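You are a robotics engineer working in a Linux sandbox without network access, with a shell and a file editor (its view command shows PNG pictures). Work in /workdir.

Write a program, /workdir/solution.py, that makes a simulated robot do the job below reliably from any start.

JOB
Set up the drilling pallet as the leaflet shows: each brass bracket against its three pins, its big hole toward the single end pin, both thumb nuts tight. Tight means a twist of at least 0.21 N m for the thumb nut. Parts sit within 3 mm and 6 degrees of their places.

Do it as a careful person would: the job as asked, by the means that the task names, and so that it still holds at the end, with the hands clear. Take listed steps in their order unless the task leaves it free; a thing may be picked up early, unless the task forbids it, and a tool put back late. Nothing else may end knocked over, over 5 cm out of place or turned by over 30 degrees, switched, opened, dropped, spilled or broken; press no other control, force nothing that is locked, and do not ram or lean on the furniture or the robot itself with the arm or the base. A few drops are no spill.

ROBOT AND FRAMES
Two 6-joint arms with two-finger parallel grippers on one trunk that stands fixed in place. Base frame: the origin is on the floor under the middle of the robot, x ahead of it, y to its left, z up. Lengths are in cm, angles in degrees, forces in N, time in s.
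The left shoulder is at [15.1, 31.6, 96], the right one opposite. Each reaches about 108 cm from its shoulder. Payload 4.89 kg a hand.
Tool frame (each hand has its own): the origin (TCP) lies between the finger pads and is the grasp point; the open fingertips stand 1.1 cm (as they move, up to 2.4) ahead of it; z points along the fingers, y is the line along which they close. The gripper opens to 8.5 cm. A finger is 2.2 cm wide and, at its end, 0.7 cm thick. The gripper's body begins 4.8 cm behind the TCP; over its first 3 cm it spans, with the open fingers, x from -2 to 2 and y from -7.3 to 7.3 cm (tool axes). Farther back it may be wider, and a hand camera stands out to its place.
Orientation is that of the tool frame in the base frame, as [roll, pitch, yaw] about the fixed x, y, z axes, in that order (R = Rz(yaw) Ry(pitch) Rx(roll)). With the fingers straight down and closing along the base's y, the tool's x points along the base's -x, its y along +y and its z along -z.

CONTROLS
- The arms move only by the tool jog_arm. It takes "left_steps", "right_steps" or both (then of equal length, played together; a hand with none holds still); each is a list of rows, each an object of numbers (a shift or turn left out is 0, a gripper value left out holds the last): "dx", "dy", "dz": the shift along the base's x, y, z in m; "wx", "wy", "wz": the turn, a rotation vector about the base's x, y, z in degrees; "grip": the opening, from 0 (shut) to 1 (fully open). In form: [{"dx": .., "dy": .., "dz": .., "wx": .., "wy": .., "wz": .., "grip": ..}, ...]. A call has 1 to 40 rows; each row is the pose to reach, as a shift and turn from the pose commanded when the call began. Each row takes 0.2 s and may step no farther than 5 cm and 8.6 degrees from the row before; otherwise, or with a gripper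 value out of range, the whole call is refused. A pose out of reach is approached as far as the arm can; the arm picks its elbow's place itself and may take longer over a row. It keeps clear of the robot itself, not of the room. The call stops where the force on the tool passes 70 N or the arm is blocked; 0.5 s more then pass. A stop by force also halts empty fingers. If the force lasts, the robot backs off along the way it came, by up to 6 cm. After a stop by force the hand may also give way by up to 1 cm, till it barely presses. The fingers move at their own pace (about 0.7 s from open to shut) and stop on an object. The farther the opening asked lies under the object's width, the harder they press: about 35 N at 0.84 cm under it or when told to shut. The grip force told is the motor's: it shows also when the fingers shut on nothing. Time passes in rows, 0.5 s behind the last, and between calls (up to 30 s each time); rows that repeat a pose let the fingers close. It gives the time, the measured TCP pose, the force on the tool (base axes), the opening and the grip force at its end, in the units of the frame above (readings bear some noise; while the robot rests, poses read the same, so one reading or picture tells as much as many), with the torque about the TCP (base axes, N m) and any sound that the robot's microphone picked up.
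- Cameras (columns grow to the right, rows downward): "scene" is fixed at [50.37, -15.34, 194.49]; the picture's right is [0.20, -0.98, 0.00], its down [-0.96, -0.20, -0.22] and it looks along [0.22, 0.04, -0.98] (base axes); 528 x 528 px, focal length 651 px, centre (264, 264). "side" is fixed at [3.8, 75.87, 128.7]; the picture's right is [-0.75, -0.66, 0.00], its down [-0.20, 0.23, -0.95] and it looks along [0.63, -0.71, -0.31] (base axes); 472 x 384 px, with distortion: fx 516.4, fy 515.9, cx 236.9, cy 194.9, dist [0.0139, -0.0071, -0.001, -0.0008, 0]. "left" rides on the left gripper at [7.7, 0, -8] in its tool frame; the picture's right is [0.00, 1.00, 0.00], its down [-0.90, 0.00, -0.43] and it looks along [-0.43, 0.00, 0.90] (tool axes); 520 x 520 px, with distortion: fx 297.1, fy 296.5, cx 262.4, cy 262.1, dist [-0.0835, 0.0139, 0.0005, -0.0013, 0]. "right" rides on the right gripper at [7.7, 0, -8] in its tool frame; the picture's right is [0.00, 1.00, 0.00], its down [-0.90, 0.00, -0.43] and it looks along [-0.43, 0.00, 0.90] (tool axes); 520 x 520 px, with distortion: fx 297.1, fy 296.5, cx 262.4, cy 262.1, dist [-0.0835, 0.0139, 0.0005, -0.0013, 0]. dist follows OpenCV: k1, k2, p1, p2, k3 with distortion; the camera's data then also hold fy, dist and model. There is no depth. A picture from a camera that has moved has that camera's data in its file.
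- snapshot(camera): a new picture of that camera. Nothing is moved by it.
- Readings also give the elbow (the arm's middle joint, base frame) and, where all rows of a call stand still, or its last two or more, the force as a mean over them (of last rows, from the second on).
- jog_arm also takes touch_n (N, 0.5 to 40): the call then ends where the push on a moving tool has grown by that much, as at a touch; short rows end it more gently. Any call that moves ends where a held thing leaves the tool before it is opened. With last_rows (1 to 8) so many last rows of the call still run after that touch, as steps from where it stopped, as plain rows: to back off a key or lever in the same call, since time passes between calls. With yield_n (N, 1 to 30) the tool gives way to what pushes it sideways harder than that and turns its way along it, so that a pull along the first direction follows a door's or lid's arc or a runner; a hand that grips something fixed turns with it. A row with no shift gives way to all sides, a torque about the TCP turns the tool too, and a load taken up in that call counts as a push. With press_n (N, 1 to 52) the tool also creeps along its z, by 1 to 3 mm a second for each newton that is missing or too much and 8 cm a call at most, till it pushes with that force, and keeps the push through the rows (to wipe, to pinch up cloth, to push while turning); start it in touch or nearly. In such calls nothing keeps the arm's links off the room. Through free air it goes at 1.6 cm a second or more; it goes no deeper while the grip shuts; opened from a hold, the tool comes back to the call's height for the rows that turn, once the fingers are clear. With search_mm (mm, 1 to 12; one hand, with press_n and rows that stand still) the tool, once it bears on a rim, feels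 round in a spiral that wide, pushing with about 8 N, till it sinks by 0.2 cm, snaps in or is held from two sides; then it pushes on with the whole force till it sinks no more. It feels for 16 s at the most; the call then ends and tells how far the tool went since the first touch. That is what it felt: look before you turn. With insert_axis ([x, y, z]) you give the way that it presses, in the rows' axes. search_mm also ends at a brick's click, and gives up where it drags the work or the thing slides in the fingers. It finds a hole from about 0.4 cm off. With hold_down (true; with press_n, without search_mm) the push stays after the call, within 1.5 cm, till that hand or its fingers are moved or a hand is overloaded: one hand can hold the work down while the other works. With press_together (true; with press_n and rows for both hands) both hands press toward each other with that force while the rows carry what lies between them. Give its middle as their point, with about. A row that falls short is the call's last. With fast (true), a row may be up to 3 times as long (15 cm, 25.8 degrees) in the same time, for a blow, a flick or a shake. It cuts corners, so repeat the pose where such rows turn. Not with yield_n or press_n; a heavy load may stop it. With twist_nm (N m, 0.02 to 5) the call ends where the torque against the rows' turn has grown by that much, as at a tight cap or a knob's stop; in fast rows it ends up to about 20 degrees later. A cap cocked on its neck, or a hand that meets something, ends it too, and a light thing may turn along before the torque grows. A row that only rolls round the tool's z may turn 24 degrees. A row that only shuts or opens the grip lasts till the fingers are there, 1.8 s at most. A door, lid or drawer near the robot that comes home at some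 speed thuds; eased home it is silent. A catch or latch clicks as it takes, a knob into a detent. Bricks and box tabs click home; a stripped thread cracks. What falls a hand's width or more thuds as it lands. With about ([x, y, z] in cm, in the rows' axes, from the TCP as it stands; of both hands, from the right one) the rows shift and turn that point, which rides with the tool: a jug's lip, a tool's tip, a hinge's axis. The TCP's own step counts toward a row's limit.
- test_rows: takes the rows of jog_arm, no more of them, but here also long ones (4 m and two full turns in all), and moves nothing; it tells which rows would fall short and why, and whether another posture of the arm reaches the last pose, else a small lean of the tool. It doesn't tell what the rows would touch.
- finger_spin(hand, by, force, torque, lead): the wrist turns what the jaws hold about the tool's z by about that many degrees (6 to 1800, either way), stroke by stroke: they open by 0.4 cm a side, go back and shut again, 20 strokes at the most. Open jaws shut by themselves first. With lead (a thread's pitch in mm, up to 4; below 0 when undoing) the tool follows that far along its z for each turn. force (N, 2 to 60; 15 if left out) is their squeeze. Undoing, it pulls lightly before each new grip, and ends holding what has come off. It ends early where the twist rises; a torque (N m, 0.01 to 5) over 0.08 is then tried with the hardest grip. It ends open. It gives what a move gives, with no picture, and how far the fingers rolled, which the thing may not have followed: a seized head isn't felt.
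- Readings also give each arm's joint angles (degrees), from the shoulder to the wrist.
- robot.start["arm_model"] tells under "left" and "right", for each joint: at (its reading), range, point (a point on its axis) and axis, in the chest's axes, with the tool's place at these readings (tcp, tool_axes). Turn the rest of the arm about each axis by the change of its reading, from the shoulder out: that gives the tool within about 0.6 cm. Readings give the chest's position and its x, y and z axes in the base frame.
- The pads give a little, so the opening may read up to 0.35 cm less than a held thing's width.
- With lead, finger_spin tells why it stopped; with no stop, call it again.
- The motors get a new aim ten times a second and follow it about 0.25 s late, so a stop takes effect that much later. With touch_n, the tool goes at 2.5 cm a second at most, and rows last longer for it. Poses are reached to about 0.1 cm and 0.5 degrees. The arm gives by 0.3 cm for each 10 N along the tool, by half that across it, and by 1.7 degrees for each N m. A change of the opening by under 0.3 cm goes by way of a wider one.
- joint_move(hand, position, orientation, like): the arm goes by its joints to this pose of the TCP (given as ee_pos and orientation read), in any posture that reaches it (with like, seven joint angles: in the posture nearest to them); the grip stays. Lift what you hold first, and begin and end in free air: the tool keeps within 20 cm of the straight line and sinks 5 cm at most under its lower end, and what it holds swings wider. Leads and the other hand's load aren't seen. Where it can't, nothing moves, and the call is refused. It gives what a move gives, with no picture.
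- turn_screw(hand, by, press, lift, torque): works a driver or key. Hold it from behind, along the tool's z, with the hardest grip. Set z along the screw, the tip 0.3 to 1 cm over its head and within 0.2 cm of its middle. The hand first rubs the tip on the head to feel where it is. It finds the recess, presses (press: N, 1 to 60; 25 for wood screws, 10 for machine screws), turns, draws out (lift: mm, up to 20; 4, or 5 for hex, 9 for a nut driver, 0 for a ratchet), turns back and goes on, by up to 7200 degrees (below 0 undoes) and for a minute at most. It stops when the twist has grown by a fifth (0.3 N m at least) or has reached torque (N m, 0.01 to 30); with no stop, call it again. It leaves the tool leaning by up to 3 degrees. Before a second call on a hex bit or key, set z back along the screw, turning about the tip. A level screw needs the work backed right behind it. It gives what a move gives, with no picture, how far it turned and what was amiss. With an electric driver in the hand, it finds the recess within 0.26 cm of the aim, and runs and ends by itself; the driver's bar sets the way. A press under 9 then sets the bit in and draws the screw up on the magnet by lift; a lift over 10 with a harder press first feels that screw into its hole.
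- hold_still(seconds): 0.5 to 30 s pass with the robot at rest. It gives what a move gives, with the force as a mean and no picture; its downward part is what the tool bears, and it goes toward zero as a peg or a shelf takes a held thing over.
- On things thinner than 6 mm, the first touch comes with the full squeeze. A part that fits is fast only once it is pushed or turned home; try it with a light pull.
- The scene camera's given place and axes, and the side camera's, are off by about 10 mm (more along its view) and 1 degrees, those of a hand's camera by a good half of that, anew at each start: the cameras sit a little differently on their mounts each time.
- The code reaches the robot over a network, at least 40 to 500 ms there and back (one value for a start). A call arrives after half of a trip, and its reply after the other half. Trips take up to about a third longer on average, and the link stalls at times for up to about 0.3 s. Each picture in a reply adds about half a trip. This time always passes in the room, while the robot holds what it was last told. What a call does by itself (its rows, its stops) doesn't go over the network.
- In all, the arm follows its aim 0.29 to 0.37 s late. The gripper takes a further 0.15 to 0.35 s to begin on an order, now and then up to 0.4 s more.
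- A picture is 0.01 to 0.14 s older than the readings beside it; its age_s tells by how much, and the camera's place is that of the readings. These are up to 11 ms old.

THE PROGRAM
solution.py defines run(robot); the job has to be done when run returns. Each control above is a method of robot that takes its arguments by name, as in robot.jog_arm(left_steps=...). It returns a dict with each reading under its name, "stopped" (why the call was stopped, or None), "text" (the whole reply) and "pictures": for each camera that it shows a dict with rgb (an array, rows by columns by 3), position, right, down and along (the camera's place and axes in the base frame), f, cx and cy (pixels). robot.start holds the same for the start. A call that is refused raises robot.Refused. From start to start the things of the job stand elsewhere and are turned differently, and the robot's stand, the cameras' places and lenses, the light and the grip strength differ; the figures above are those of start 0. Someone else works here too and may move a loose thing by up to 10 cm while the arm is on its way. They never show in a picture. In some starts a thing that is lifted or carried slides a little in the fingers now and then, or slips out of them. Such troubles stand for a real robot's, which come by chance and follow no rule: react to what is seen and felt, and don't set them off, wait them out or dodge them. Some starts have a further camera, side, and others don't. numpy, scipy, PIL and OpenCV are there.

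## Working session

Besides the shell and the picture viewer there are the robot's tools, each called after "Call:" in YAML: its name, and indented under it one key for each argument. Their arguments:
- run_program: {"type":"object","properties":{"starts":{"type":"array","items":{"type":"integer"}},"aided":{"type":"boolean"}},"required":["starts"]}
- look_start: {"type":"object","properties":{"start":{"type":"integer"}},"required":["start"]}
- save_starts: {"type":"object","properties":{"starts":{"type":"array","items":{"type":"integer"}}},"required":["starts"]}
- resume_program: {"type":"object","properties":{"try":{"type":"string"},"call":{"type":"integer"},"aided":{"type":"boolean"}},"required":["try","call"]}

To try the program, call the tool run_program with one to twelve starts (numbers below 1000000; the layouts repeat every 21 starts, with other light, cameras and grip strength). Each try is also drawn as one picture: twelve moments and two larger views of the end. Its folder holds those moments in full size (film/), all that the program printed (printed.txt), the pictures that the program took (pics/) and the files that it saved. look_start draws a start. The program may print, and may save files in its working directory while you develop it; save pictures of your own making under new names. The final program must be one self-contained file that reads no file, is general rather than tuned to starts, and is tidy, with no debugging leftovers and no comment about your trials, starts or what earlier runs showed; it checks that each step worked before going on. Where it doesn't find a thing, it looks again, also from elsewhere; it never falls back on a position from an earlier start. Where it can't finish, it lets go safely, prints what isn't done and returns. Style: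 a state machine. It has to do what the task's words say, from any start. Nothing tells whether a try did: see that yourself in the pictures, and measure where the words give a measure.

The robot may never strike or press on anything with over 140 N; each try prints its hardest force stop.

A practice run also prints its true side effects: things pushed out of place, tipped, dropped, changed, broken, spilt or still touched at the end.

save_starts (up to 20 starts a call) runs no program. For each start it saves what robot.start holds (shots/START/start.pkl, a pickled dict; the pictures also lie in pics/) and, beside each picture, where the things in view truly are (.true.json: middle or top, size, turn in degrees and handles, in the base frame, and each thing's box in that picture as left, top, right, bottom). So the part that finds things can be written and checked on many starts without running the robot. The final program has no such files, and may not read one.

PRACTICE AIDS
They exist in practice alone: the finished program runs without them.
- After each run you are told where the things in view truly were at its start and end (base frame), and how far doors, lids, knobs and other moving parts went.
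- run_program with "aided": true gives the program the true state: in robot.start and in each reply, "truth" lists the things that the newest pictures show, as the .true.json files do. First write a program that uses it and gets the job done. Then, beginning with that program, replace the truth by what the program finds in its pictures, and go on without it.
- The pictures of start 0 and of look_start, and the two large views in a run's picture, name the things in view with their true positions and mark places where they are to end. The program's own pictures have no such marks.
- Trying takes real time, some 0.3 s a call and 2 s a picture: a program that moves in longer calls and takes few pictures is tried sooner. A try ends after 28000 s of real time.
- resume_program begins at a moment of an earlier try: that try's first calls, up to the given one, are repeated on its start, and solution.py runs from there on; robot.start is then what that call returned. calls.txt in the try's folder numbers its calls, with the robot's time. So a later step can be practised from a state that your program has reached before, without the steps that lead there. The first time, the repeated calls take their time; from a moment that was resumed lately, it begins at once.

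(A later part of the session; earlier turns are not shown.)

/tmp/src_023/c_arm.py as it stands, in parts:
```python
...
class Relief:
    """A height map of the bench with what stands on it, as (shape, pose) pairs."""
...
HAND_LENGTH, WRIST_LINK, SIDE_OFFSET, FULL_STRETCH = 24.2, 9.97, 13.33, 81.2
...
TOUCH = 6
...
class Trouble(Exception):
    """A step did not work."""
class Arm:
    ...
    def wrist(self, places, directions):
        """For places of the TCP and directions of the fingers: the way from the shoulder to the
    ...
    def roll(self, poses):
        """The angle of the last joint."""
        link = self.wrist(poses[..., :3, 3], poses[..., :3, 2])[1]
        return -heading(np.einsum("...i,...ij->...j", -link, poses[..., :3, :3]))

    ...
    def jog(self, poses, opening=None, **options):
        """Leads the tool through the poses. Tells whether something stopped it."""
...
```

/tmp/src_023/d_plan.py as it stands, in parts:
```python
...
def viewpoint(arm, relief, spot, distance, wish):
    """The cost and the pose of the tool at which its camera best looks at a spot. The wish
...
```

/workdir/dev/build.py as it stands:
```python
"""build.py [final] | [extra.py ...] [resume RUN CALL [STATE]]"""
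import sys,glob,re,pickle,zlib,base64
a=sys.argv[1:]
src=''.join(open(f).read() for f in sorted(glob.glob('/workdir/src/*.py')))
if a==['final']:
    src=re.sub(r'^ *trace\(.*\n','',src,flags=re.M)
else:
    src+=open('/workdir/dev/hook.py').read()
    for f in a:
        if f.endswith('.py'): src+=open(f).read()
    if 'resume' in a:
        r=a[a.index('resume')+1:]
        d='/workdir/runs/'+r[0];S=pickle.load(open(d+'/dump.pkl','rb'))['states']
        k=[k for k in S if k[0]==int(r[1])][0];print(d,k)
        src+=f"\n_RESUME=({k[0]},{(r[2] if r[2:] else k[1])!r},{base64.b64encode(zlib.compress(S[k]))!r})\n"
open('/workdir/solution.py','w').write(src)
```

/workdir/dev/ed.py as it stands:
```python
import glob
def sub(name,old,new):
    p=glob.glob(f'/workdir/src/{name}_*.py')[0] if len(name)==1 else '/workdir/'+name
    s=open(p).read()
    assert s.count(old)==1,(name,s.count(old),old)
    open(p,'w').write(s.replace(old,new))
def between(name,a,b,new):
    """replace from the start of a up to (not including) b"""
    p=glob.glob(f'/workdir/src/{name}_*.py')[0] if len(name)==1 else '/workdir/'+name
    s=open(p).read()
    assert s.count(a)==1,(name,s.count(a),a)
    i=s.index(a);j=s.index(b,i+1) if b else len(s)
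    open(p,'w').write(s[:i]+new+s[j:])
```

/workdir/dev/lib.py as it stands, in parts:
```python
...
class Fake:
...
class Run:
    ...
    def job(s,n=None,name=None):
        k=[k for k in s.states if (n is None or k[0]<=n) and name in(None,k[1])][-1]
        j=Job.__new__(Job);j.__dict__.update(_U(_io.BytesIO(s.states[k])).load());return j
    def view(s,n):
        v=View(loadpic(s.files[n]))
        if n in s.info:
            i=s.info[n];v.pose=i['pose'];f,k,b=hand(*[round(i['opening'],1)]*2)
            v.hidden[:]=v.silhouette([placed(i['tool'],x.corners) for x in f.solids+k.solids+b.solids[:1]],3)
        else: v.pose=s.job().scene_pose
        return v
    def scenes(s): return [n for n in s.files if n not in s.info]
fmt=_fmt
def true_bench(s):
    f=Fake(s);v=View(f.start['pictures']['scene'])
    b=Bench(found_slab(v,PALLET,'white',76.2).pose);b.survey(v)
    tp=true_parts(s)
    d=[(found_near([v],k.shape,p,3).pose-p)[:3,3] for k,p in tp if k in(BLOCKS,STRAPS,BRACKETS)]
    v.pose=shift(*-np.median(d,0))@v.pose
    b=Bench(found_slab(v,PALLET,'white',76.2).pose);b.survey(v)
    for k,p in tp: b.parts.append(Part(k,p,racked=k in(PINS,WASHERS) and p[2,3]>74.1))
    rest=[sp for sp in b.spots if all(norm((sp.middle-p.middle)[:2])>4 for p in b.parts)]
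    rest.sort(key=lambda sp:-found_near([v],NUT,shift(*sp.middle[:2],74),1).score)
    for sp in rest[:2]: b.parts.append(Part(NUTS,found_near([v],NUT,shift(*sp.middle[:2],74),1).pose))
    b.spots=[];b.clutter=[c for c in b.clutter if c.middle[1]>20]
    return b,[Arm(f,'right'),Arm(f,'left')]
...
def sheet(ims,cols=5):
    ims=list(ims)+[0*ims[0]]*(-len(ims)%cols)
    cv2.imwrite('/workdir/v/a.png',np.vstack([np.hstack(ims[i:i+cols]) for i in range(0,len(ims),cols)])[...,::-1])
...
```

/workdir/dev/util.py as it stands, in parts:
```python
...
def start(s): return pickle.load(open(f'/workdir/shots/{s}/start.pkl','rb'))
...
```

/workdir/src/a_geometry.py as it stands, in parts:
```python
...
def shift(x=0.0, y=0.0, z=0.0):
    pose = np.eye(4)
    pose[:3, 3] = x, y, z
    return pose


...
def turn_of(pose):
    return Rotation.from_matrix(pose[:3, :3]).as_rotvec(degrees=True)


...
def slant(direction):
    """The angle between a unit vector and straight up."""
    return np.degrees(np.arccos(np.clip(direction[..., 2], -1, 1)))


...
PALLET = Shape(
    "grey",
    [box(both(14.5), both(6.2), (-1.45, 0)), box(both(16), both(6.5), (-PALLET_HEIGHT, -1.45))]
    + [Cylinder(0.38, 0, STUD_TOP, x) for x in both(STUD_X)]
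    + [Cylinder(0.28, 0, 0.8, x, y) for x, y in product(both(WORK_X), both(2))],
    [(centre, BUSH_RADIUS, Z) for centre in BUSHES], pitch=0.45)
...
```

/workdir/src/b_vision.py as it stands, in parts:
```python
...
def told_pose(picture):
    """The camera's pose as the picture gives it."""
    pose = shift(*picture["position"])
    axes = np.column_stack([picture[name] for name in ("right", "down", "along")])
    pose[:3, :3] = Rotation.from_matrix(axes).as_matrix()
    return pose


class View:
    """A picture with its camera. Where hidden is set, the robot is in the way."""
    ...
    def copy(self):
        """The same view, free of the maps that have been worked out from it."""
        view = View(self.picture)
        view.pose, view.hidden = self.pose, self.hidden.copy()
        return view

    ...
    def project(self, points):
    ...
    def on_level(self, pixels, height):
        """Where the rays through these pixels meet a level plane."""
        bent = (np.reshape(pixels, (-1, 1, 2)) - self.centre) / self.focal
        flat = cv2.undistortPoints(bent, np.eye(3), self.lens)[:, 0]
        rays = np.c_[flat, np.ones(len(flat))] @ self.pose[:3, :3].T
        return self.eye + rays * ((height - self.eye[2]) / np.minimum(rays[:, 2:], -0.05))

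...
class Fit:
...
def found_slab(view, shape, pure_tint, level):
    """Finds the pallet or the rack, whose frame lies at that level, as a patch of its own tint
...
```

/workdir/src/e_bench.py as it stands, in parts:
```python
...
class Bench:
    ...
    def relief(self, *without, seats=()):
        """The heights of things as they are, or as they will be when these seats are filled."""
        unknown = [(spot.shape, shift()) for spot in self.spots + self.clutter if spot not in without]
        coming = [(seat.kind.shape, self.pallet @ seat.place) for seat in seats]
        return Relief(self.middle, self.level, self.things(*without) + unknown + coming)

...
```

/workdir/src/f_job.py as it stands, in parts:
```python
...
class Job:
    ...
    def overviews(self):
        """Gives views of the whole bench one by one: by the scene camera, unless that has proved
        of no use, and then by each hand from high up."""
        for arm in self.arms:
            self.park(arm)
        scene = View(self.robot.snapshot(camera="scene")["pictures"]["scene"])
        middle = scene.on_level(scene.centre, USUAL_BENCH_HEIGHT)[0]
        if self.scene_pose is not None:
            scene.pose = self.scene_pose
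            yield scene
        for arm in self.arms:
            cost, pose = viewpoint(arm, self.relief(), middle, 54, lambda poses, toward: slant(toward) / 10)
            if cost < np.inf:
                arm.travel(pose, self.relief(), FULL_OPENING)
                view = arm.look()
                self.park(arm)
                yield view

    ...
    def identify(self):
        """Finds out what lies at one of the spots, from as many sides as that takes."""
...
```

View /workdir/v/a.png

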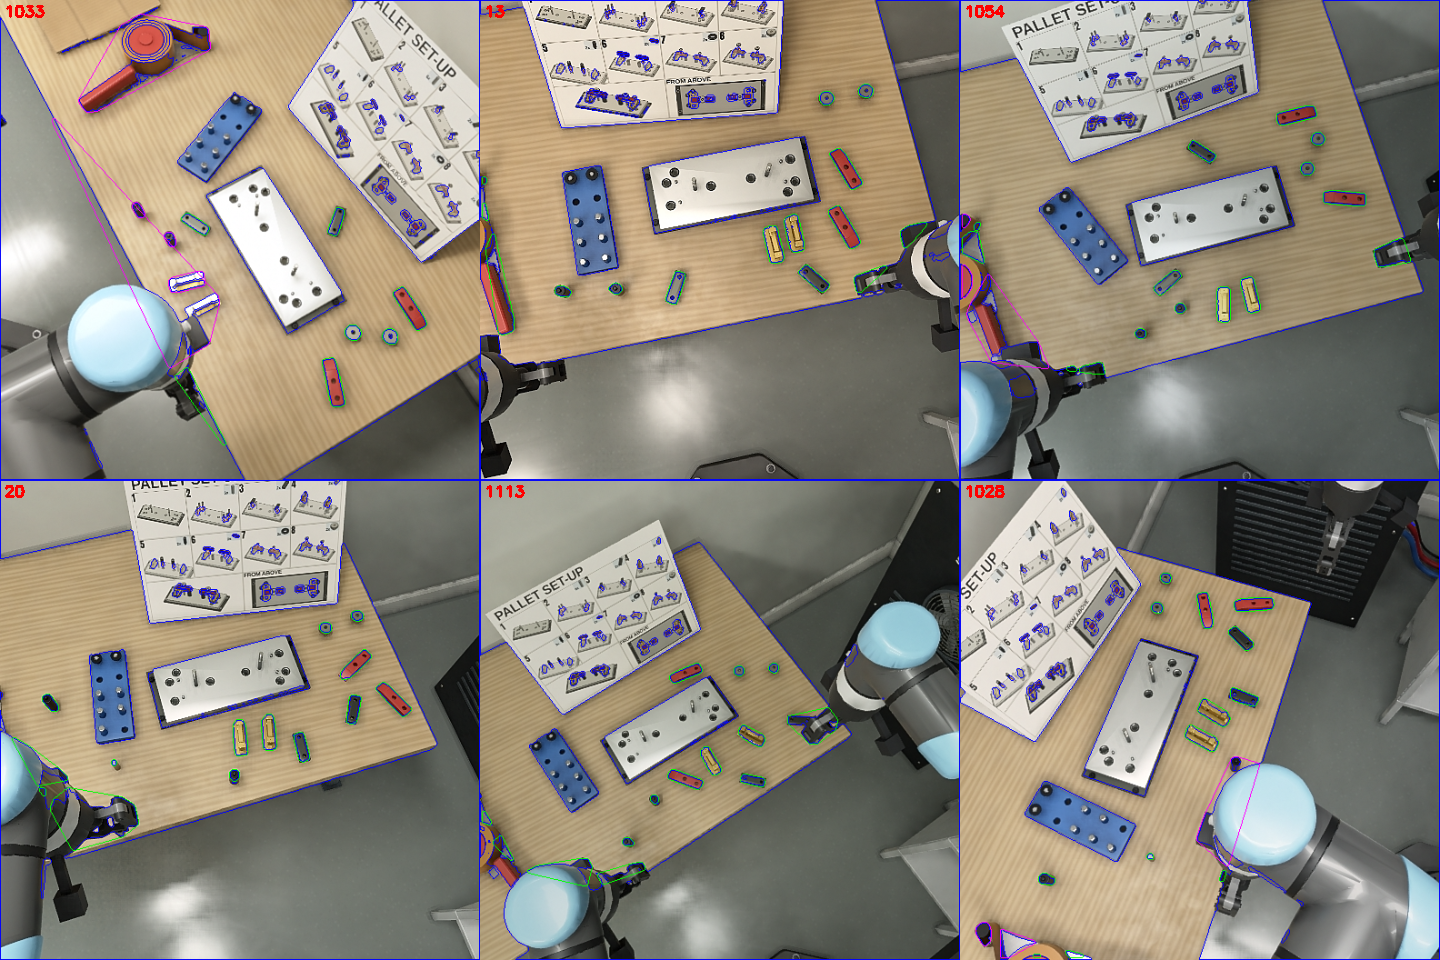

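```bash
cd /workdir/dev; python3 - <<'E'
from lib import *
for s in (0,1001,1002,1004,1111,70,1033):
    f=Fake(s);v=View(f.start['pictures']['scene']);m=v.on_level(v.centre,75)[0]
    print(s,m.round(0),*[fmt(viewpoint(Arm(f,a),Relief(np.zeros(3),75,[]),m,54,lambda p,t:slant(t)/10)) for a in('right','left')])
M=[]
for s in range(1000,1119):
    v=View(start(s)['pictures']['scene']);M.append(v.on_level(v.centre,75)[0])
print(np.percentile(M,[0,50,100],axis=0))
keys=[np.round(start(s)['pictures']['scene']['position'],1).tolist() for s in (1001,1002,1004)]
open('blind.py','w').write(f'''

# ======== dev: blinds the scene camera at some starts
_vi = View.__init__
def _vi2(self, picture):
    _vi(self, picture)
    if any(norm(np.subtract(picture["position"], k)) < 0.3 for k in {keys}): self.rgb = cv2.blur(self.rgb, (151, 151))
View.__init__ = _vi2
''')
v=View(start(1001)['pictures']['scene']);v.rgb=cv2.blur(v.rgb,(151,151));print(fmt(found_slab(v,PALLET,'white',77)))
for c in (0,255): 
    v=View(start(1001)['pictures']['scene']);v.rgb=0*v.rgb+c;print(fmt(found_slab(v,PALLET,'white',77)))
E
cd ..; python3 dev/build.py dev/blind.py && python3 -c "import solution" && echo built
```

```text
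0 [ 77. -10.  75.] [1.04 (74.20,-10.42,118.53 y120.6 t160.0)] [1.35 (69.32,-11.09,117.91 y41.5 t150.0)]
1001 [ 76. -14.  75.] [1.02 (73.13,-15.02,118.51 y120.6 t160.0)] [1.27 (73.18,-7.21,117.93 y-101.5 t150.0)]
1002 [ 75. -13.  75.] [1.00 (72.34,-13.49,118.51 y120.6 t160.0)] [1.31 (72.19,-5.72,117.94 y-101.5 t150.0)]
1004 [73. -5. 75.] [1.06 (70.95,-5.89,118.53 y-80.6 t160.0)] [1.14 (73.14,3.11,117.93 y-121.5 t150.0)]
1111 [ 73. -13.  75.] [0.96 (70.73,-13.16,118.51 y-100.6 t160.0)] [1.26 (70.61,-5.63,117.98 y-101.5 t150.0)]
70 [ 87. -11.  75.] [1.36 (82.06,-16.37,117.93 y81.5 t150.0)] [1.58 (80.46,-6.74,117.97 y-61.5 t150.0)]
1033 [ 79. -12.  75.] [1.13 (76.56,-11.59,118.55 y100.6 t160.0)] [1.33 (76.59,-5.15,117.98 y-101.5 t150.0)]
[[ 69.815 -24.612  75.   ]
 [ 77.174 -12.023  75.   ]
 [ 89.463   2.43   75.   ]]
<(0.00,0.00,0.00 y0.0 t0.0) e0.00 h0.00 c0.00 v0.00 S0.00>
<(0.00,0.00,0.00 y0.0 t0.0) e0.00 h0.00 c0.00 v0.00 S0.00>
<(0.00,0.00,0.00 y0.0 t0.0) e0.00 h0.00 c0.00 v0.00 S0.00>
built
```

```bash
cd /workdir/dev; python3 - <<'E'
from ed import sub
sub('f','''            cost, pose = viewpoint(arm, self.relief(), middle, 54, lambda poses, toward: slant(toward) / 10)
''','''            cost, pose = viewpoint(arm, self.relief(), middle, 54,
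                                   lambda poses, toward: slant(toward) / 10 - 2 * poses[:, 0, 0])
''')
from lib import *
for s in (1001,1002,1004,70):
    f=Fake(s);v=View(f.start['pictures']['scene']);m=v.on_level(v.centre,75)[0]
    print(s,m.round(0),*[fmt(viewpoint(Arm(f,a),Relief(np.zeros(3),75,[]),m,54,lambda p,t:slant(t)/10-2*p[:,0,0])) for a in('right','left')])
E
cd ..; python3 dev/build.py dev/blind.py && python3 -c "import solution" && echo built
```

```text
1001 [ 76. -14.  75.] [-0.31 (77.54,-12.26,118.51 y-19.4 t160.0)] [-0.08 (68.23,-13.03,117.93 y21.5 t150.0)]
1002 [ 75. -13.  75.] [-0.30 (76.67,-10.85,118.51 y-19.4 t160.0)] [-0.13 (67.45,-11.68,117.96 y21.5 t150.0)]
1004 [73. -5. 75.] [-0.37 (74.99,-2.46,118.52 y-19.4 t160.0)] [-0.33 (73.27,-2.04,118.54 y20.6 t160.0)]
70 [ 87. -11.  75.] [-0.10 (82.20,-4.67,117.93 y-18.5 t150.0)] [-0.02 (80.43,-6.56,117.95 y1.5 t150.0)]
built
```

Call:
run_program:
  starts: [70,1111,1081,1033,1094,1001,1002,1004]

```text
start 70: the program ran to its end; ended at 1058 s after 292 calls; force stops 0; side effects: none; picture: runs/031_start70/film.png
truly, at the start (base frame, cm): locating pin middle [76.8, 16.4, 76.3], turned -93.0 degrees; locating pin middle [80.6, 16.3, 76.3], turned -93.0 degrees; locating pin middle [84.4, 16.1, 76.3], turned -93.0 degrees; heel post middle [71.5, -1.4, 77.1], turned -13.0 degrees; rest block middle [77.0, 0.8, 74.6], turned -172.0 degrees; brass bracket middle [73.2, -10.3, 75.8], turned 122.0 degrees; strap clamp middle [106.7, -15.6, 74.6], turned -63.0 degrees; thick washer middle [92.9, 15.7, 76.8], turned -93.0 degrees; locating pin middle [76.6, 12.4, 76.3], turned -93.0 degrees; locating pin middle [80.4, 12.3, 76.3], turned -93.0 degrees; locating pin middle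 [84.2, 12.1, 76.3], turned -93.0 degrees; heel post middle [82.0, -3.9, 77.1], turned 111.0 degrees; rest block middle [104.9, -8.0, 74.6], turned -84.0 degrees; brass bracket middle [72.3, -27.5, 75.8], turned 22.0 degrees; strap clamp middle [73.3, -37.8, 74.6], turned -172.0 degrees; thick washer middle [92.7, 11.7, 76.8], turned -93.0 degrees
truly, at the end (base frame, cm): locating pin middle [91.7, 0.3, 76.7], turned -135.0 degrees; locating pin middle [87.3, 0.3, 76.7], turned -164.0 degrees; locating pin middle [93.5, -1.5, 76.7], turned -150.0 degrees; heel post middle [89.5, -7.7, 78.0], turned 45.0 degrees; rest block middle [89.5, -1.5, 76.8], turned -90.0 degrees; brass bracket middle [89.6, -1.4, 79.2], turned -90.0 degrees; strap clamp middle [89.5, -4.8, 81.0], turned -90.0 degrees; thick washer middle [89.5, -4.8, 81.8], turned -121.0 degrees; locating pin middle [85.5, -21.5, 76.7], turned -135.0 degrees; locating pin middle [91.7, -23.4, 76.7], turned 150.0 degrees; locating pin middle [87.3, -23.4, 76.7], turned -45.0 degrees; heel post middle [89.5, -15.3, 78.0], turned 171.0 degrees; rest block middle [89.5, -21.5, 76.8], turned -90.0 degrees; brass bracket middle [89.4, -21.6, 79.2], turned 90.0 degrees; strap clamp middle [89.5, -18.3, 81.0], turned 90.0 degrees; thick washer middle [89.6, -18.3, 81.8], turned -113.0 degrees
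Done: the pallet is set up and both thumb nuts are tight.
calls 292 time 1058.4 cpu 119 MB 375

start 1111: the program ran to its end; ended at 1220 s after 350 calls; force stops 0; side effects: none; picture: runs/031_start1111/film.png
truly, at the start (base frame, cm): locating pin middle [68.2, 8.4, 76.3], turned -51.0 degrees; locating pin middle [71.1, 10.8, 76.3], turned -51.0 degrees; locating pin middle [74.1, 13.2, 76.3], turned -51.0 degrees; heel post middle [62.9, -1.3, 77.1], turned 49.0 degrees; rest block middle [68.1, -22.9, 74.6], turned 36.0 degrees; brass bracket middle [70.4, -14.5, 75.8], turned -61.0 degrees; strap clamp middle [68.0, -36.6, 74.6], turned -154.0 degrees; thick washer middle [80.8, 18.5, 76.8], turned -51.0 degrees; locating pin middle [70.7, 5.3, 76.3], turned -51.0 degrees; locating pin middle [73.6, 7.7, 76.3], turned -51.0 degrees; locating pin middle [76.6, 10.1, 76.3], turned -51.0 degrees; heel post middle [68.9, -8.5, 77.1], turned -44.0 degrees; rest block middle [97.9, -16.4, 74.6], turned -97.0 degrees; brass bracket middle [68.6, -30.1, 75.8], turned -87.0 degrees; strap clamp middle [82.8, -44.1, 74.6], turned 101.0 degrees; thick washer middle [83.3, 15.4, 76.8], turned -51.0 degrees
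truly, at the end (base frame, cm): locating pin middle [80.5, -26.5, 76.7], turned -90.0 degrees; locating pin middle [86.7, -4.6, 76.7], turned 30.0 degrees; locating pin middle [82.3, -4.6, 76.7], turned -120.0 degrees; heel post middle [84.5, -12.7, 78.0], turned 109.0 degrees; rest block middle [84.5, -26.5, 76.8], turned 90.0 degrees; brass bracket middle [84.6, -6.4, 79.2], turned -90.0 degrees; strap clamp middle [84.5, -9.8, 81.0], turned -90.0 degrees; thick washer middle [84.5, -9.7, 81.8], turned -75.0 degrees; locating pin middle [86.7, -28.4, 76.7], turned -139.0 degrees; locating pin middle [82.3, -28.4, 76.7], turned 0.0 degrees; locating pin middle [88.5, -6.5, 76.7], turned -76.0 degrees; heel post middle [84.5, -20.3, 78.0], turned -133.0 degrees; rest block middle [84.5, -6.5, 76.8], turned -90.0 degrees; brass bracket middle [84.4, -26.6, 79.2], turned 90.0 degrees; strap clamp middle [84.5, -23.2, 81.0], turned 90.0 degrees; thick washer middle [84.5, -23.4, 81.8], turned -113.0 degrees
Trouble: the right arm was stopped in row 12 (right hand): the held thing left the tool
Trouble: the right arm was stopped in row 8 (right hand): the held thing left the tool
Done: the pallet is set up and both thumb nuts are tight.
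calls 350 time 1219.8 cpu 202 MB 468

start 1081: the program ran to its end; ended at 1105 s after 310 calls; force stops 0; side effects: none; picture: runs/031_start1081/film.png
truly, at the start (base frame, cm): locating pin middle [79.2, 5.1, 76.3], turned -81.0 degrees; locating pin middle [82.9, 5.7, 76.3], turned -81.0 degrees; locating pin middle [86.7, 6.3, 76.3], turned -81.0 degrees; heel post middle [63.8, -3.2, 77.1], turned -174.0 degrees; rest block middle [94.1, -9.9, 74.6], turned -163.0 degrees; brass bracket middle [68.2, -13.1, 75.8], turned -79.0 degrees; strap clamp middle [67.4, -32.4, 74.6], turned 68.0 degrees; thick washer middle [95.1, 7.7, 76.8], turned -81.0 degrees; locating pin middle [79.8, 1.1, 76.3], turned -81.0 degrees; locating pin middle [83.6, 1.8, 76.3], turned -81.0 degrees; locating pin middle [87.3, 2.4, 76.3], turned -81.0 degrees; heel post middle [65.1, 4.4, 77.1], turned 146.0 degrees; rest block middle [97.1, -34.0, 74.6], turned 72.0 degrees; brass bracket middle [66.3, -23.9, 75.8], turned -98.0 degrees; strap clamp middle [83.7, -51.4, 74.6], turned -136.0 degrees; thick washer middle [95.7, 3.8, 76.8], turned -81.0 degrees
truly, at the end (base frame, cm): locating pin middle [88.5, -11.5, 76.7], turned -106.0 degrees; locating pin middle [86.7, -9.7, 76.7], turned -180.0 degrees; locating pin middle [82.3, -9.7, 76.7], turned -135.0 degrees; heel post middle [84.5, -25.3, 78.0], turned -129.0 degrees; rest block middle [84.5, -11.5, 76.8], turned -90.0 degrees; brass bracket middle [84.6, -11.4, 79.2], turned -90.0 degrees; strap clamp middle [84.6, -14.8, 81.0], turned -90.0 degrees; thick washer middle [84.5, -14.8, 81.8], turned -98.0 degrees; locating pin middle [86.7, -33.4, 76.7], turned 180.0 degrees; locating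 pin middle [82.3, -33.4, 76.7], turned -30.0 degrees; locating pin middle [80.5, -31.5, 76.7], turned -119.0 degrees; heel post middle [84.5, -17.7, 78.0], turned -169.0 degrees; rest block middle [84.5, -31.6, 76.8], turned -90.0 degrees; brass bracket middle [84.4, -31.6, 79.2], turned 90.0 degrees; strap clamp middle [84.5, -28.2, 81.0], turned 90.0 degrees; thick washer middle [84.5, -28.3, 81.8], turned -112.0 degrees
Done: the pallet is set up and both thumb nuts are tight.
calls 310 time 1105.2 cpu 102 MB 382

start 1033: the program ran to its end; ended at 1027 s after 303 calls; force stops 0; side effects: none; picture: runs/031_start1033/film.png
truly, at the start (base frame, cm): locating pin middle [78.7, 7.3, 76.3], turned -65.0 degrees; locating pin middle [82.2, 8.9, 76.3], turned -65.0 degrees; locating pin middle [85.7, 10.5, 76.3], turned -65.0 degrees; heel post middle [65.0, 2.0, 77.1], turned 101.0 degrees; rest block middle [97.9, -18.3, 74.6], turned 131.0 degrees; brass bracket middle [66.5, -14.5, 75.8], turned -105.0 degrees; strap clamp middle [100.5, -39.7, 74.6], turned 90.0 degrees; thick washer middle [93.4, 14.1, 76.8], turned -65.0 degrees; locating pin middle [80.4, 3.7, 76.3], turned -65.0 degrees; locating pin middle [83.9, 5.3, 76.3], turned -65.0 degrees; locating pin middle [87.3, 6.9, 76.3], turned -65.0 degrees; heel post middle [67.7, -6.2, 77.1], turned 171.0 degrees; rest block middle [73.5, -5.0, 74.6], turned -154.0 degrees; brass bracket middle [67.0, -20.1, 75.8], turned -92.0 degrees; strap clamp middle [80.8, -43.7, 74.6], turned -110.0 degrees; thick washer middle [95.0, 10.4, 76.8], turned -65.0 degrees
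truly, at the end (base frame, cm): locating pin middle [88.5, -6.5, 76.7], turned -90.0 degrees; locating pin middle [86.7, -4.7, 76.7], turned -180.0 degrees; locating pin middle [82.3, -4.7, 76.7], turned -135.0 degrees; heel post middle [84.5, -12.7, 78.0], turned 147.0 degrees; rest block middle [84.5, -26.5, 76.8], turned 90.0 degrees; brass bracket middle [84.6, -6.4, 79.2], turned -90.0 degrees; strap clamp middle [84.6, -9.8, 81.0], turned -90.0 degrees; thick washer middle [84.4, -9.7, 81.8], turned -93.0 degrees; locating pin middle [86.7, -28.4, 76.7], turned -164.0 degrees; locating pin middle [82.3, -28.4, 76.7], turned -1.0 degrees; locating pin middle [80.5, -26.5, 76.7], turned -104.0 degrees; heel post middle [84.5, -20.3, 78.0], turned -129.0 degrees; rest block middle [84.5, -6.6, 76.8], turned 90.0 degrees; brass bracket middle [84.4, -26.6, 79.2], turned 90.0 degrees; strap clamp middle [84.5, -23.2, 81.0], turned 90.0 degrees; thick washer middle [84.5, -23.4, 81.8], turned -112.0 degrees
Done: the pallet is set up and both thumb nuts are tight.
calls 303 time 1026.9 cpu 109 MB 376

start 1094: the program ran to its end; ended at 1073 s after 314 calls; force stops 0; side effects: none; picture: runs/031_start1094/film.png
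truly, at the start (base frame, cm): locating pin middle [66.9, 14.0, 76.3], turned -98.0 degrees; locating pin middle [70.7, 13.4, 76.3], turned -98.0 degrees; locating pin middle [74.4, 12.9, 76.3], turned -98.0 degrees; heel post middle [102.2, 19.8, 77.1], turned 63.0 degrees; rest block middle [72.7, -11.4, 74.6], turned 41.0 degrees; brass bracket middle [66.0, -21.3, 75.8], turned -88.0 degrees; strap clamp middle [84.2, -43.7, 74.6], turned 11.0 degrees; thick washer middle [82.9, 11.7, 76.8], turned -98.0 degrees; locating pin middle [66.4, 10.0, 76.3], turned -98.0 degrees; locating pin middle [70.1, 9.5, 76.3], turned -98.0 degrees; locating pin middle [73.9, 8.9, 76.3], turned -98.0 degrees; heel post middle [93.9, -9.2, 77.1], turned 27.0 degrees; rest block middle [63.5, -28.7, 74.6], turned -155.0 degrees; brass bracket middle [70.4, -27.6, 75.8], turned -171.0 degrees; strap clamp middle [97.5, -33.6, 74.6], turned -22.0 degrees; thick washer middle [82.3, 7.7, 76.8], turned -98.0 degrees
truly, at the end (base frame, cm): locating pin middle [86.7, -4.6, 76.7], turned -30.0 degrees; locating pin middle [82.3, -4.6, 76.7], turned -45.0 degrees; locating pin middle [88.5, -6.5, 76.7], turned -135.0 degrees; heel post middle [84.5, -12.7, 78.0], turned -12.0 degrees; rest block middle [84.5, -6.5, 76.8], turned 90.0 degrees; brass bracket middle [84.6, -6.4, 79.2], turned -90.0 degrees; strap clamp middle [84.5, -23.2, 81.0], turned 90.0 degrees; thick washer middle [84.4, -9.7, 81.8], turned -99.0 degrees; locating pin middle [80.5, -26.5, 76.7], turned -150.0 degrees; locating pin middle [86.7, -28.4, 76.7], turned -45.0 degrees; locating pin middle [82.3, -28.4, 76.7], turned -45.0 degrees; heel post middle [84.5, -20.3, 78.0], turned -48.0 degrees; rest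 block middle [84.5, -26.5, 76.8], turned -90.0 degrees; brass bracket middle [84.4, -26.6, 79.2], turned 90.0 degrees; strap clamp middle [84.4, -9.8, 81.0], turned -90.0 degrees; thick washer middle [84.5, -23.3, 81.8], turned -134.0 degrees
Done: the pallet is set up and both thumb nuts are tight.
calls 314 time 1073.0 cpu 105 MB 376

start 1001: the program ran to its end; ended at 1707 s after 466 calls; force stops 0; side effects: none; picture: runs/031_start1001/film.png
truly, at the start (base frame, cm): locating pin middle [78.8, 9.9, 76.3], turned -73.0 degrees; locating pin middle [82.4, 11.1, 76.3], turned -73.0 degrees; locating pin middle [86.1, 12.2, 76.3], turned -73.0 degrees; heel post middle [69.2, -1.2, 77.1], turned -118.0 degrees; rest block middle [73.8, 6.0, 74.6], turned -3.0 degrees; brass bracket middle [72.6, -6.3, 75.8], turned 70.0 degrees; strap clamp middle [81.9, -46.2, 74.6], turned -38.0 degrees; thick washer middle [94.2, 14.7, 76.8], turned -73.0 degrees; locating pin middle [80.0, 6.1, 76.3], turned -73.0 degrees; locating pin middle [83.6, 7.3, 76.3], turned -73.0 degrees; locating pin middle [87.3, 8.4, 76.3], turned -73.0 degrees; heel post middle [67.5, 10.8, 77.1], turned 65.0 degrees; rest block middle [76.8, -35.0, 74.6], turned 16.0 degrees; brass bracket middle [68.9, -25.8, 75.8], turned 146.0 degrees; strap clamp middle [103.8, -46.5, 74.6], turned -161.0 degrees; thick washer middle [95.4, 10.9, 76.8], turned -73.0 degrees
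truly, at the end (base frame, cm): locating pin middle [88.5, -6.5, 76.7], turned -106.0 degrees; locating pin middle [86.7, -4.7, 76.7], turned -180.0 degrees; locating pin middle [82.3, -4.7, 76.7], turned -135.0 degrees; heel post middle [84.5, -20.4, 78.0], turned 138.0 degrees; rest block middle [84.5, -6.5, 76.8], turned 90.0 degrees; brass bracket middle [84.6, -6.4, 79.2], turned -90.0 degrees; strap clamp middle [84.6, -9.9, 81.0], turned -91.0 degrees; thick washer middle [84.5, -9.8, 81.8], turned -89.0 degrees; locating pin middle [86.7, -28.4, 76.7], turned -164.0 degrees; locating pin middle [82.3, -28.4, 76.7], turned -33.0 degrees; locating pin middle [80.5, -26.5, 76.7], turned -113.0 degrees; heel post middle [84.5, -12.7, 78.0], turned 125.0 degrees; rest block middle [84.5, -26.5, 76.8], turned 90.0 degrees; brass bracket middle [84.4, -26.6, 79.2], turned 90.0 degrees; strap clamp middle [84.5, -23.3, 81.0], turned 90.0 degrees; thick washer middle [84.5, -23.3, 81.8], turned -112.0 degrees
Trouble: the left arm fell short
Done: the pallet is set up and both thumb nuts are tight.
calls 466 time 1707.3 cpu 392 MB 419

start 1002: the program ran to its end; ended at 1548 s after 456 calls; force stops 0; side effects: none; picture: runs/031_start1002/film.png
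truly, at the start (base frame, cm): locating pin middle [79.5, 4.2, 76.3], turned -94.0 degrees; locating pin middle [83.3, 3.9, 76.3], turned -94.0 degrees; locating pin middle [87.1, 3.6, 76.3], turned -94.0 degrees; heel post middle [72.4, -17.5, 77.1], turned -152.0 degrees; rest block middle [71.6, 11.5, 74.6], turned -87.0 degrees; brass bracket middle [65.2, -20.3, 75.8], turned -123.0 degrees; strap clamp middle [76.8, -51.8, 74.6], turned -41.0 degrees; thick washer middle [95.6, 3.0, 76.8], turned -94.0 degrees; locating pin middle [79.2, 0.2, 76.3], turned -94.0 degrees; locating pin middle [83.0, -0.1, 76.3], turned -94.0 degrees; locating pin middle [86.8, -0.4, 76.3], turned -94.0 degrees; heel post middle [66.9, -10.1, 77.1], turned 0.0 degrees; rest block middle [66.6, 4.6, 74.6], turned -109.0 degrees; brass bracket middle [68.1, -30.1, 75.8], turned -57.0 degrees; strap clamp middle [72.5, -37.8, 74.6], turned -35.0 degrees; thick washer middle [95.3, -1.0, 76.8], turned -94.0 degrees
truly, at the end (base frame, cm): locating pin middle [82.3, -9.7, 76.7], turned -28.0 degrees; locating pin middle [86.7, -9.7, 76.7], turned 163.0 degrees; locating pin middle [88.5, -11.6, 76.7], turned -119.0 degrees; heel post middle [84.5, -25.4, 78.0], turned 118.0 degrees; rest block middle [84.5, -11.6, 76.8], turned -90.0 degrees; brass bracket middle [84.6, -11.4, 79.2], turned -90.0 degrees; strap clamp middle [84.4, -28.2, 81.0], turned 90.0 degrees; thick washer middle [84.5, -14.7, 81.8], turned -98.0 degrees; locating pin middle [80.5, -31.5, 76.7], turned -135.0 degrees; locating pin middle [82.3, -33.4, 76.7], turned -45.0 degrees; locating pin middle [86.7, -33.4, 76.7], turned 165.0 degrees; heel post middle [84.5, -17.7, 78.0], turned 77.0 degrees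; rest block middle [84.5, -31.5, 76.8], turned -90.0 degrees; brass bracket middle [84.4, -31.6, 79.2], turned 90.0 degrees; strap clamp middle [84.5, -14.9, 81.0], turned -90.0 degrees; thick washer middle [84.6, -28.3, 81.8], turned -114.0 degrees
Done: the pallet is set up and both thumb nuts are tight.
calls 456 time 1548.1 cpu 370 MB 402

start 1004: the program ran to its end; ended at 1263 s after 346 calls; force stops 0; side effects: none; picture: runs/031_start1004/film.png
truly, at the start (base frame, cm): locating pin middle [81.5, 21.7, 76.3], turned -115.0 degrees; locating pin middle [85.0, 20.1, 76.3], turned -115.0 degrees; locating pin middle [88.4, 18.4, 76.3], turned -115.0 degrees; heel post middle [103.4, -6.1, 77.1], turned 119.0 degrees; rest block middle [71.6, -33.6, 74.6], turned -8.0 degrees; brass bracket middle [76.2, -18.3, 75.8], turned -49.0 degrees; strap clamp middle [84.8, -36.8, 74.6], turned 104.0 degrees; thick washer middle [96.1, 14.8, 76.8], turned -115.0 degrees; locating pin middle [79.8, 18.1, 76.3], turned -115.0 degrees; locating pin middle [83.2, 16.5, 76.3], turned -115.0 degrees; locating pin middle [86.7, 14.8, 76.3], turned -115.0 degrees; heel post middle [74.8, 5.5, 77.1], turned 75.0 degrees; rest block middle [68.1, -16.6, 74.6], turned -178.0 degrees; brass bracket middle [72.8, -26.9, 75.8], turned -96.0 degrees; strap clamp middle [102.5, -20.6, 74.6], turned 175.0 degrees; thick washer middle [94.3, 11.2, 76.8], turned -115.0 degrees
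truly, at the end (base frame, cm): locating pin middle [91.7, 0.3, 76.7], turned 135.0 degrees; locating pin middle [87.3, 0.3, 76.7], turned 151.0 degrees; locating pin middle [93.5, -1.6, 76.7], turned -165.0 degrees; heel post middle [89.5, -15.3, 78.0], turned 58.0 degrees; rest block middle [89.5, -21.6, 76.8], turned -90.0 degrees; brass bracket middle [89.6, -1.4, 79.2], turned -90.0 degrees; strap clamp middle [89.5, -18.3, 81.0], turned 90.0 degrees; thick washer middle [89.4, -4.7, 81.8], turned -141.0 degrees; locating pin middle [85.5, -21.5, 76.7], turned -165.0 degrees; locating pin middle [91.7, -23.4, 76.7], turned -59.0 degrees; locating pin middle [87.3, -23.4, 76.7], turned -74.0 degrees; heel post middle [89.5, -7.7, 78.0], turned 120.0 degrees; rest block middle [89.5, -1.6, 76.8], turned -90.0 degrees; brass bracket middle [89.4, -21.6, 79.2], turned 90.0 degrees; strap clamp middle [89.5, -4.9, 81.0], turned -90.0 degrees; thick washer middle [89.5, -18.3, 81.8], turned -156.0 degrees
Trouble: the fingers missed the strap clamp
Done: the pallet is set up and both thumb nuts are tight.
calls 346 time 1262.8 cpu 124 MB 418
```

```bash
cd /workdir; cp -r src /tmp/src_031; for s in 1001 1002; do grep " spot \| stray " runs/031_start$s/log.txt | grep -v None | sed 's/ h0.* S/ S/' | awk '$3=="spot" || $NF>"S0.45"' | cut -c1-120; echo; done; grep -B2 -A1 "fell short" runs/031_start1001/log.txt | cut -c1-200; cd dev; python3 - <<'E'
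from lib import *
ims=[]
for s in (1001,1002):
    r=Run(31,s);n=min(r.info);v=r.view(n);k=[k for k in r.states if k[1]=='take_stock'][0];b=r.job(k[0],'take_stock').bench
    im=v.rgb.astype(np.uint8).copy()
    for sp,c in [(x,(0,255,0)) for x in b.spots]+[(x,(255,0,255)) for x in b.clutter]: cv2.polylines(im,[v.project(sp.outline).round().astype(np.int32)],True,c,1)
    ims.append(im)
sheet(ims,2)
E
```

```text
 29 87s spot [72.72 -6.2  75.03] 3 bracket <(72.61,-6.28,74.03 y160.3 t0.0) e0.70 S0.69>
 29 87s spot [ 68.94 -25.71  75.03] 3 bracket <(68.93,-25.78,74.03 y56.7 t0.0) e0.69 S0.69>
 31 99s spot [ 68.94 -25.71  75.03] 3 bracket <(68.92,-25.80,74.03 y-123.5 t0.0) e0.71 S0.71>
 31 99s spot [ 76.81 -35.01  75.03] 2 rest block <(76.78,-34.98,74.03 y105.8 t0.0) e0.79 S0.79>
 31 99s spot [68.73 -0.57 75.03] 1 heel post <(69.32,-1.15,74.03 y0.0 t0.0) e0.91 S0.91>
 31 99s spot [73.9   5.17 75.03] 1 rest block <(73.82,5.88,74.03 y86.8 t0.0) e0.80 S0.80>
 34 114s spot [ 96.35 -42.67  75.03] 1 thumb nut <(96.19,-42.04,74.03 y-0.0 t0.0) e0.86 S0.86>
 34 114s spot [ 81.78 -46.11  75.03] 1 strap clamp <(81.82,-46.07,74.03 y142.1 t0.0) e0.87 S0.87>
 34 114s spot [ 93.44 -48.01  75.03] 1 thumb nut <(93.28,-47.36,74.03 y0.0 t0.0) e0.64 S0.64>
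 34 114s spot [103.66 -46.7   75.03] 1 strap clamp <(103.75,-46.45,74.03 y18.6 t0.0) e0.89 S0.89>
 36 122s spot [77.1  28.35 75.03] 1 heel post <(76.19,26.67,74.03 y0.0 t0.0) e0.08 S0.03>
 38 126s spot [77.1  28.35 75.03] 2 heel post <(78.52,28.69,74.98 y-79.0 t90.0) e0.28 S0.15>
 40 130s spot [77.1  28.35 75.03] 3 heel post <(78.37,28.70,74.98 y-77.7 t90.0) e0.23 S0.14>
 40 130s spot [83.89 29.33 75.03] 3 heel post <(86.14,30.05,74.03 y-0.0 t0.0) e0.24 S0.11>
 51 167s spot [79.51 28.7  75.03] 1 heel post <(80.41,28.26,74.03 y0.0 t0.0) e0.39 S0.17>
 53 171s spot [79.51 28.7  75.03] 2 heel post <(77.70,29.63,74.98 y88.2 t90.0) e0.27 S0.17>
 55 178s spot [79.51 28.7  75.03] 3 heel post <(77.69,29.61,74.98 y88.6 t90.0) e0.23 S0.15>
 55 178s spot [84.36 29.3  75.03] 3 heel post <(79.81,28.64,74.03 y-0.0 t0.0) e0.22 S0.14>
 57 182s spot [84.36 29.3  75.03] 3 heel post <(85.56,28.02,74.03 y-0.0 t0.0) e0.20 S0.11>
 59 190s spot [84.36 29.3  75.03] 3 heel post <(85.56,28.45,74.98 y147.9 t90.0) e0.17 S0.11>
 61 195s spot [84.36 29.3  75.03] 3 heel post <(85.56,28.45,74.98 y147.9 t90.0) e0.17 S0.11>

 29 76s spot [ 71.85 -17.86  75.01] 3 heel post <(72.39,-17.42,74.01 y0.0 t0.0) e0.81 S0.81>
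 29 76s spot [ 68.15 -30.02  75.01] 2 bracket <(68.10,-30.04,74.01 y33.3 t0.0) e0.69 S0.69>
 29 76s spot [ 65.26 -20.17  75.01] 2 bracket <(65.26,-20.32,74.01 y146.7 t0.0) e0.72 S0.70>
 31 87s spot [ 65.26 -20.17  75.01] 3 bracket <(65.25,-20.34,74.01 y-33.2 t0.0) e0.74 S0.74>
 31 87s spot [ 72.7  -37.67  75.01] 3 strap clamp <(72.59,-37.76,74.01 y144.8 t0.0) e0.84 S0.84>
 31 87s spot [66.36 -9.93 75.01] 2 heel post <(66.99,-10.16,74.01 y0.0 t0.0) e0.91 S0.91>
 34 103s spot [ 95.57 -41.02  75.01] 1 thumb nut <(95.39,-40.50,74.01 y-0.0 t0.0) e0.82 S0.82>
 36 107s spot [ 76.83 -51.57  75.01] 1 strap clamp <(76.85,-51.73,74.01 y138.6 t0.0) e0.86 h1.00 c0.88 v1.00 S0.86>
 38 112s spot [66.84  4.37 75.01] 1 rest block <(66.58,4.56,74.01 y160.9 t0.0) e0.78 h1.00 c0.85 v1.00 S0.78>
 38 112s spot [106.4  -49.42  75.01] 1 thumb nut <(105.81,-48.63,74.01 y-0.0 t0.0) e0.70 S0.70>
 40 117s spot [81.96 25.15 75.01] 1 rest block <(78.22,24.75,74.01 y4.2 t0.0) e0.48 S0.36>
 42 122s spot [81.96 25.15 75.01] 2 rest block <(79.41,24.89,77.01 y14.5 t90.0) e0.42 S0.39>
 44 128s spot [81.96 25.15 75.01] 3 rest block <(76.09,24.59,75.11 y9.6 t90.0) e0.34 S0.23>

 41 138s   .jog_ r 20  [42.15 -45.94 99.92] F [-0.60 0.30 0.80] T [-0.02 -0.03 -0.02] o 8.52  
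 42 143s   .jog_ l 17  [86.76 30.95 86.75] F [0.50 0.60 0.80] T [0.01 0.03 0.01] o 8.52  
 42 143s !! TROUBLE the left arm fell short
 42 143s == recover
```

View /workdir/v/a.png

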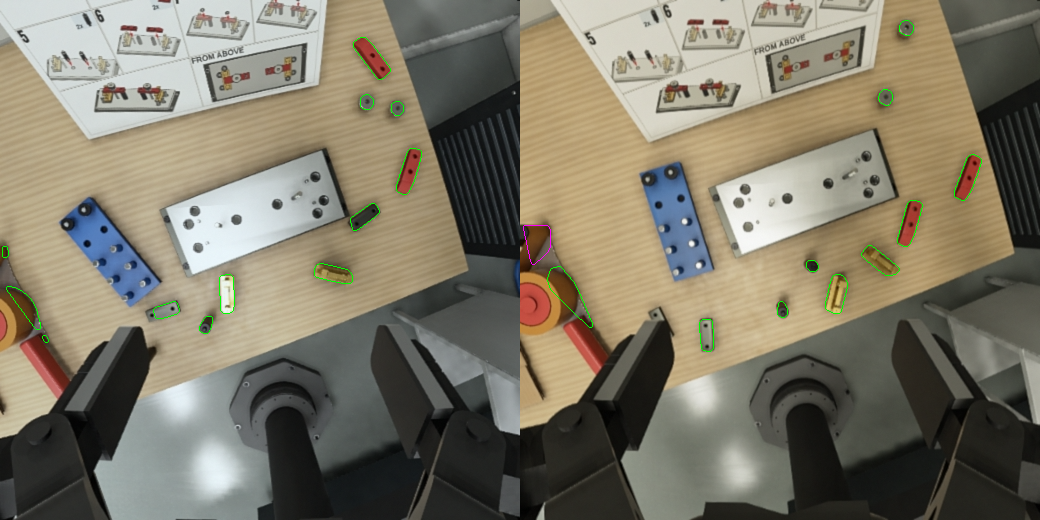

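```bash
cd /workdir/dev; python3 - <<'E'
from lib import *
for run,s,n,m in ((31,1001,40,42),(22,23,101,102)):
    r=Run(run,s);j=r.job(n,'identify');j.views=[r.view(k) for k in sorted(r.info) if max(x for x in r.scenes() if x<=n)<k<=n][-12:]
    j.bench.guess=lambda *a:(None,Fit(shift()))
    class Stop(Exception): pass
    def tr(self,t,*a,**k):
        if t is self.home: return
        print(self.side,fmt(t),'roll',self.roll(t),self.roll(self.pose),'spare',FULL_STRETCH-norm(self.wrist(t[:3,3],t[:3,2])[0]),t[:3,2]);raise Stop
    Arm.travel=tr
    try: j.identify()
    except Stop: pass
    os.system(f"grep '^ *{m} .*jog' {r.dir}/log.txt")
E
```

```text
 42 143s   .jog_ l 17  [86.76 30.95 86.75] F [0.50 0.60 0.80] T [0.01 0.03 0.01] o 8.52  
102 281s   .jog_ r 8  [73.24 -20.83 91.27] F [0.10 -0.20 0.90] T [-0.01 -0.02 0.00] o 8.52  
spot [83.889 29.331 75.029] 3 None <(0.00,0.00,0.00 y0.0 t0.0) e0.00 h0.00 c0.00 v0.00 S0.00>
left (86.47,30.24,86.38 y60.3 t170.0) roll 120.41519863168232 28.21478732432293 spare 4.861919354735861 [-0.171  0.03  -0.985]
spot [ 71.66  -22.945  75.014] 0 None <(0.00,0.00,0.00 y0.0 t0.0) e0.00 h0.00 c0.00 v0.00 S0.00>
right (73.31,-21.27,91.96 y-99.4 t160.0) roll -66.3914531144933 -72.84689234850282 spare 13.253273039965947 [-0.117 -0.321 -0.94 ]
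```

```bash
cd /workdir/dev; python3 - <<'E'
from ed import sub
sub('c','''        if norm((self.pose - target)[:3, 3]) > 0.8 or norm(turn_of(target @ inv(self.pose))) > 3:
            raise Trouble(f"the {self.side} arm fell short")
''','''        if not self.near(target):
            self.jog([target] * 2, touch_n=TOUCH)
        if not self.near(target):
            raise Trouble(f"the {self.side} arm fell short")

    def near(self, target):
        return norm((self.pose - target)[:3, 3]) < 0.8 and norm(turn_of(target @ inv(self.pose))) < 3
''')
E
cd ..; python3 dev/build.py && python3 -c "import solution" && echo built; dev/sp 24 | cut -c1-200; dev/sp 31 | cut -c1-200
```

```text
built
024_start63 .25:900/7 .25:900/7 .25:367/5! .36:33/2! G-0.06 | .25:900/7 .25:900/7 .25:371/5! .36:0/2! G-0.08 |
024_start64 .25:900/7 .25:900/7 .25:378/5! .36:0/2! G-0.04 | .25:900/7 .25:900/7 .25:378/5! .36:0/2! G-0.03 |
024_start65 .25:900/7 .25:900/7 .25:378/5! .36:0/2! G-0.01 | .25:900/7 .25:900/7 .25:377/5! .36:0/2! G-0.00 |
024_start66 .25:900/7 .25:900/7 .25:376/5! .36:0/2! G-0.08 | .25:900/7 .25:900/7 .25:375/5! .36:0/2! G-0.04 |
024_start67 .25:900/7 .25:900/7 .25:377/5! .36:0/2! G-0.08 | .25:900/7 .25:900/7 .25:377/5! .36:0/2! G-0.07 |
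024_start68 .25:900/7 .25:900/7 .25:365/5! .36:0/2! G-0.03 | .25:900/7 .25:900/7 .25:376/5! .36:54/2! G-0.04 |
024_start69 .25:900/7 .25:900/7 .25:369/5! .36:1/2! G-0.10 | .25:900/7 .25:900/7 .25:379/5! .36:1/2! G-0.06 |
024_start70
031_start1001 .25:900/7 .25:900/7 .25:377/5! .36:0/2! G-0.07 | .25:900/7 .25:900/7 .25:377/5! .36:0/2! G-0.07 |
031_start1002 .25:900/7 .25:900/7 .25:379/5! .36:180/2 .25:0/2! G-0.03 | .25:900/7 .25:900/7 .25:389/5! .36:180/2 .25:1/2! G-0.04 |
031_start1004 .25:900/7 .25:900/7 .25:369/5! .36:1/2! G-0.09 | .25:900/7 .25:900/7 .25:354/5! .36:0/2! G-0.09 |
031_start1033 .25:900/7 .25:900/7 .25:377/5! .36:0/2! G-0.07 | .25:900/7 .25:900/7 .25:376/5! .36:0/2! G-0.08 |
031_start1081 .25:900/7 .25:900/7 .25:375/5! .36:180/3 .25:0/2! G-0.07 | .25:900/7 .25:900/7 .25:385/5! .36:180/3 .25:0/2! G-0.09 |
031_start1094 .25:900/7 .25:900/7 .25:377/5! .36:0/2! G-0.02 | .25:900/7 .25:900/7 .25:377/5! .36:0/2! G-0.03 |
031_start1111 .25:900/7 .25:900/7 .25:377/5! .36:0/2! G-0.06 | .25:900/7 .25:900/7 .25:351/5! .36:0/2! G-0.06 |
031_start70 .25:900/7 .25:900/7 .25:373/5! .36:8/2! G-0.01 | .25:900/7 .25:900/7 .25:352/5! .36:0/2! G-0.02 |
```

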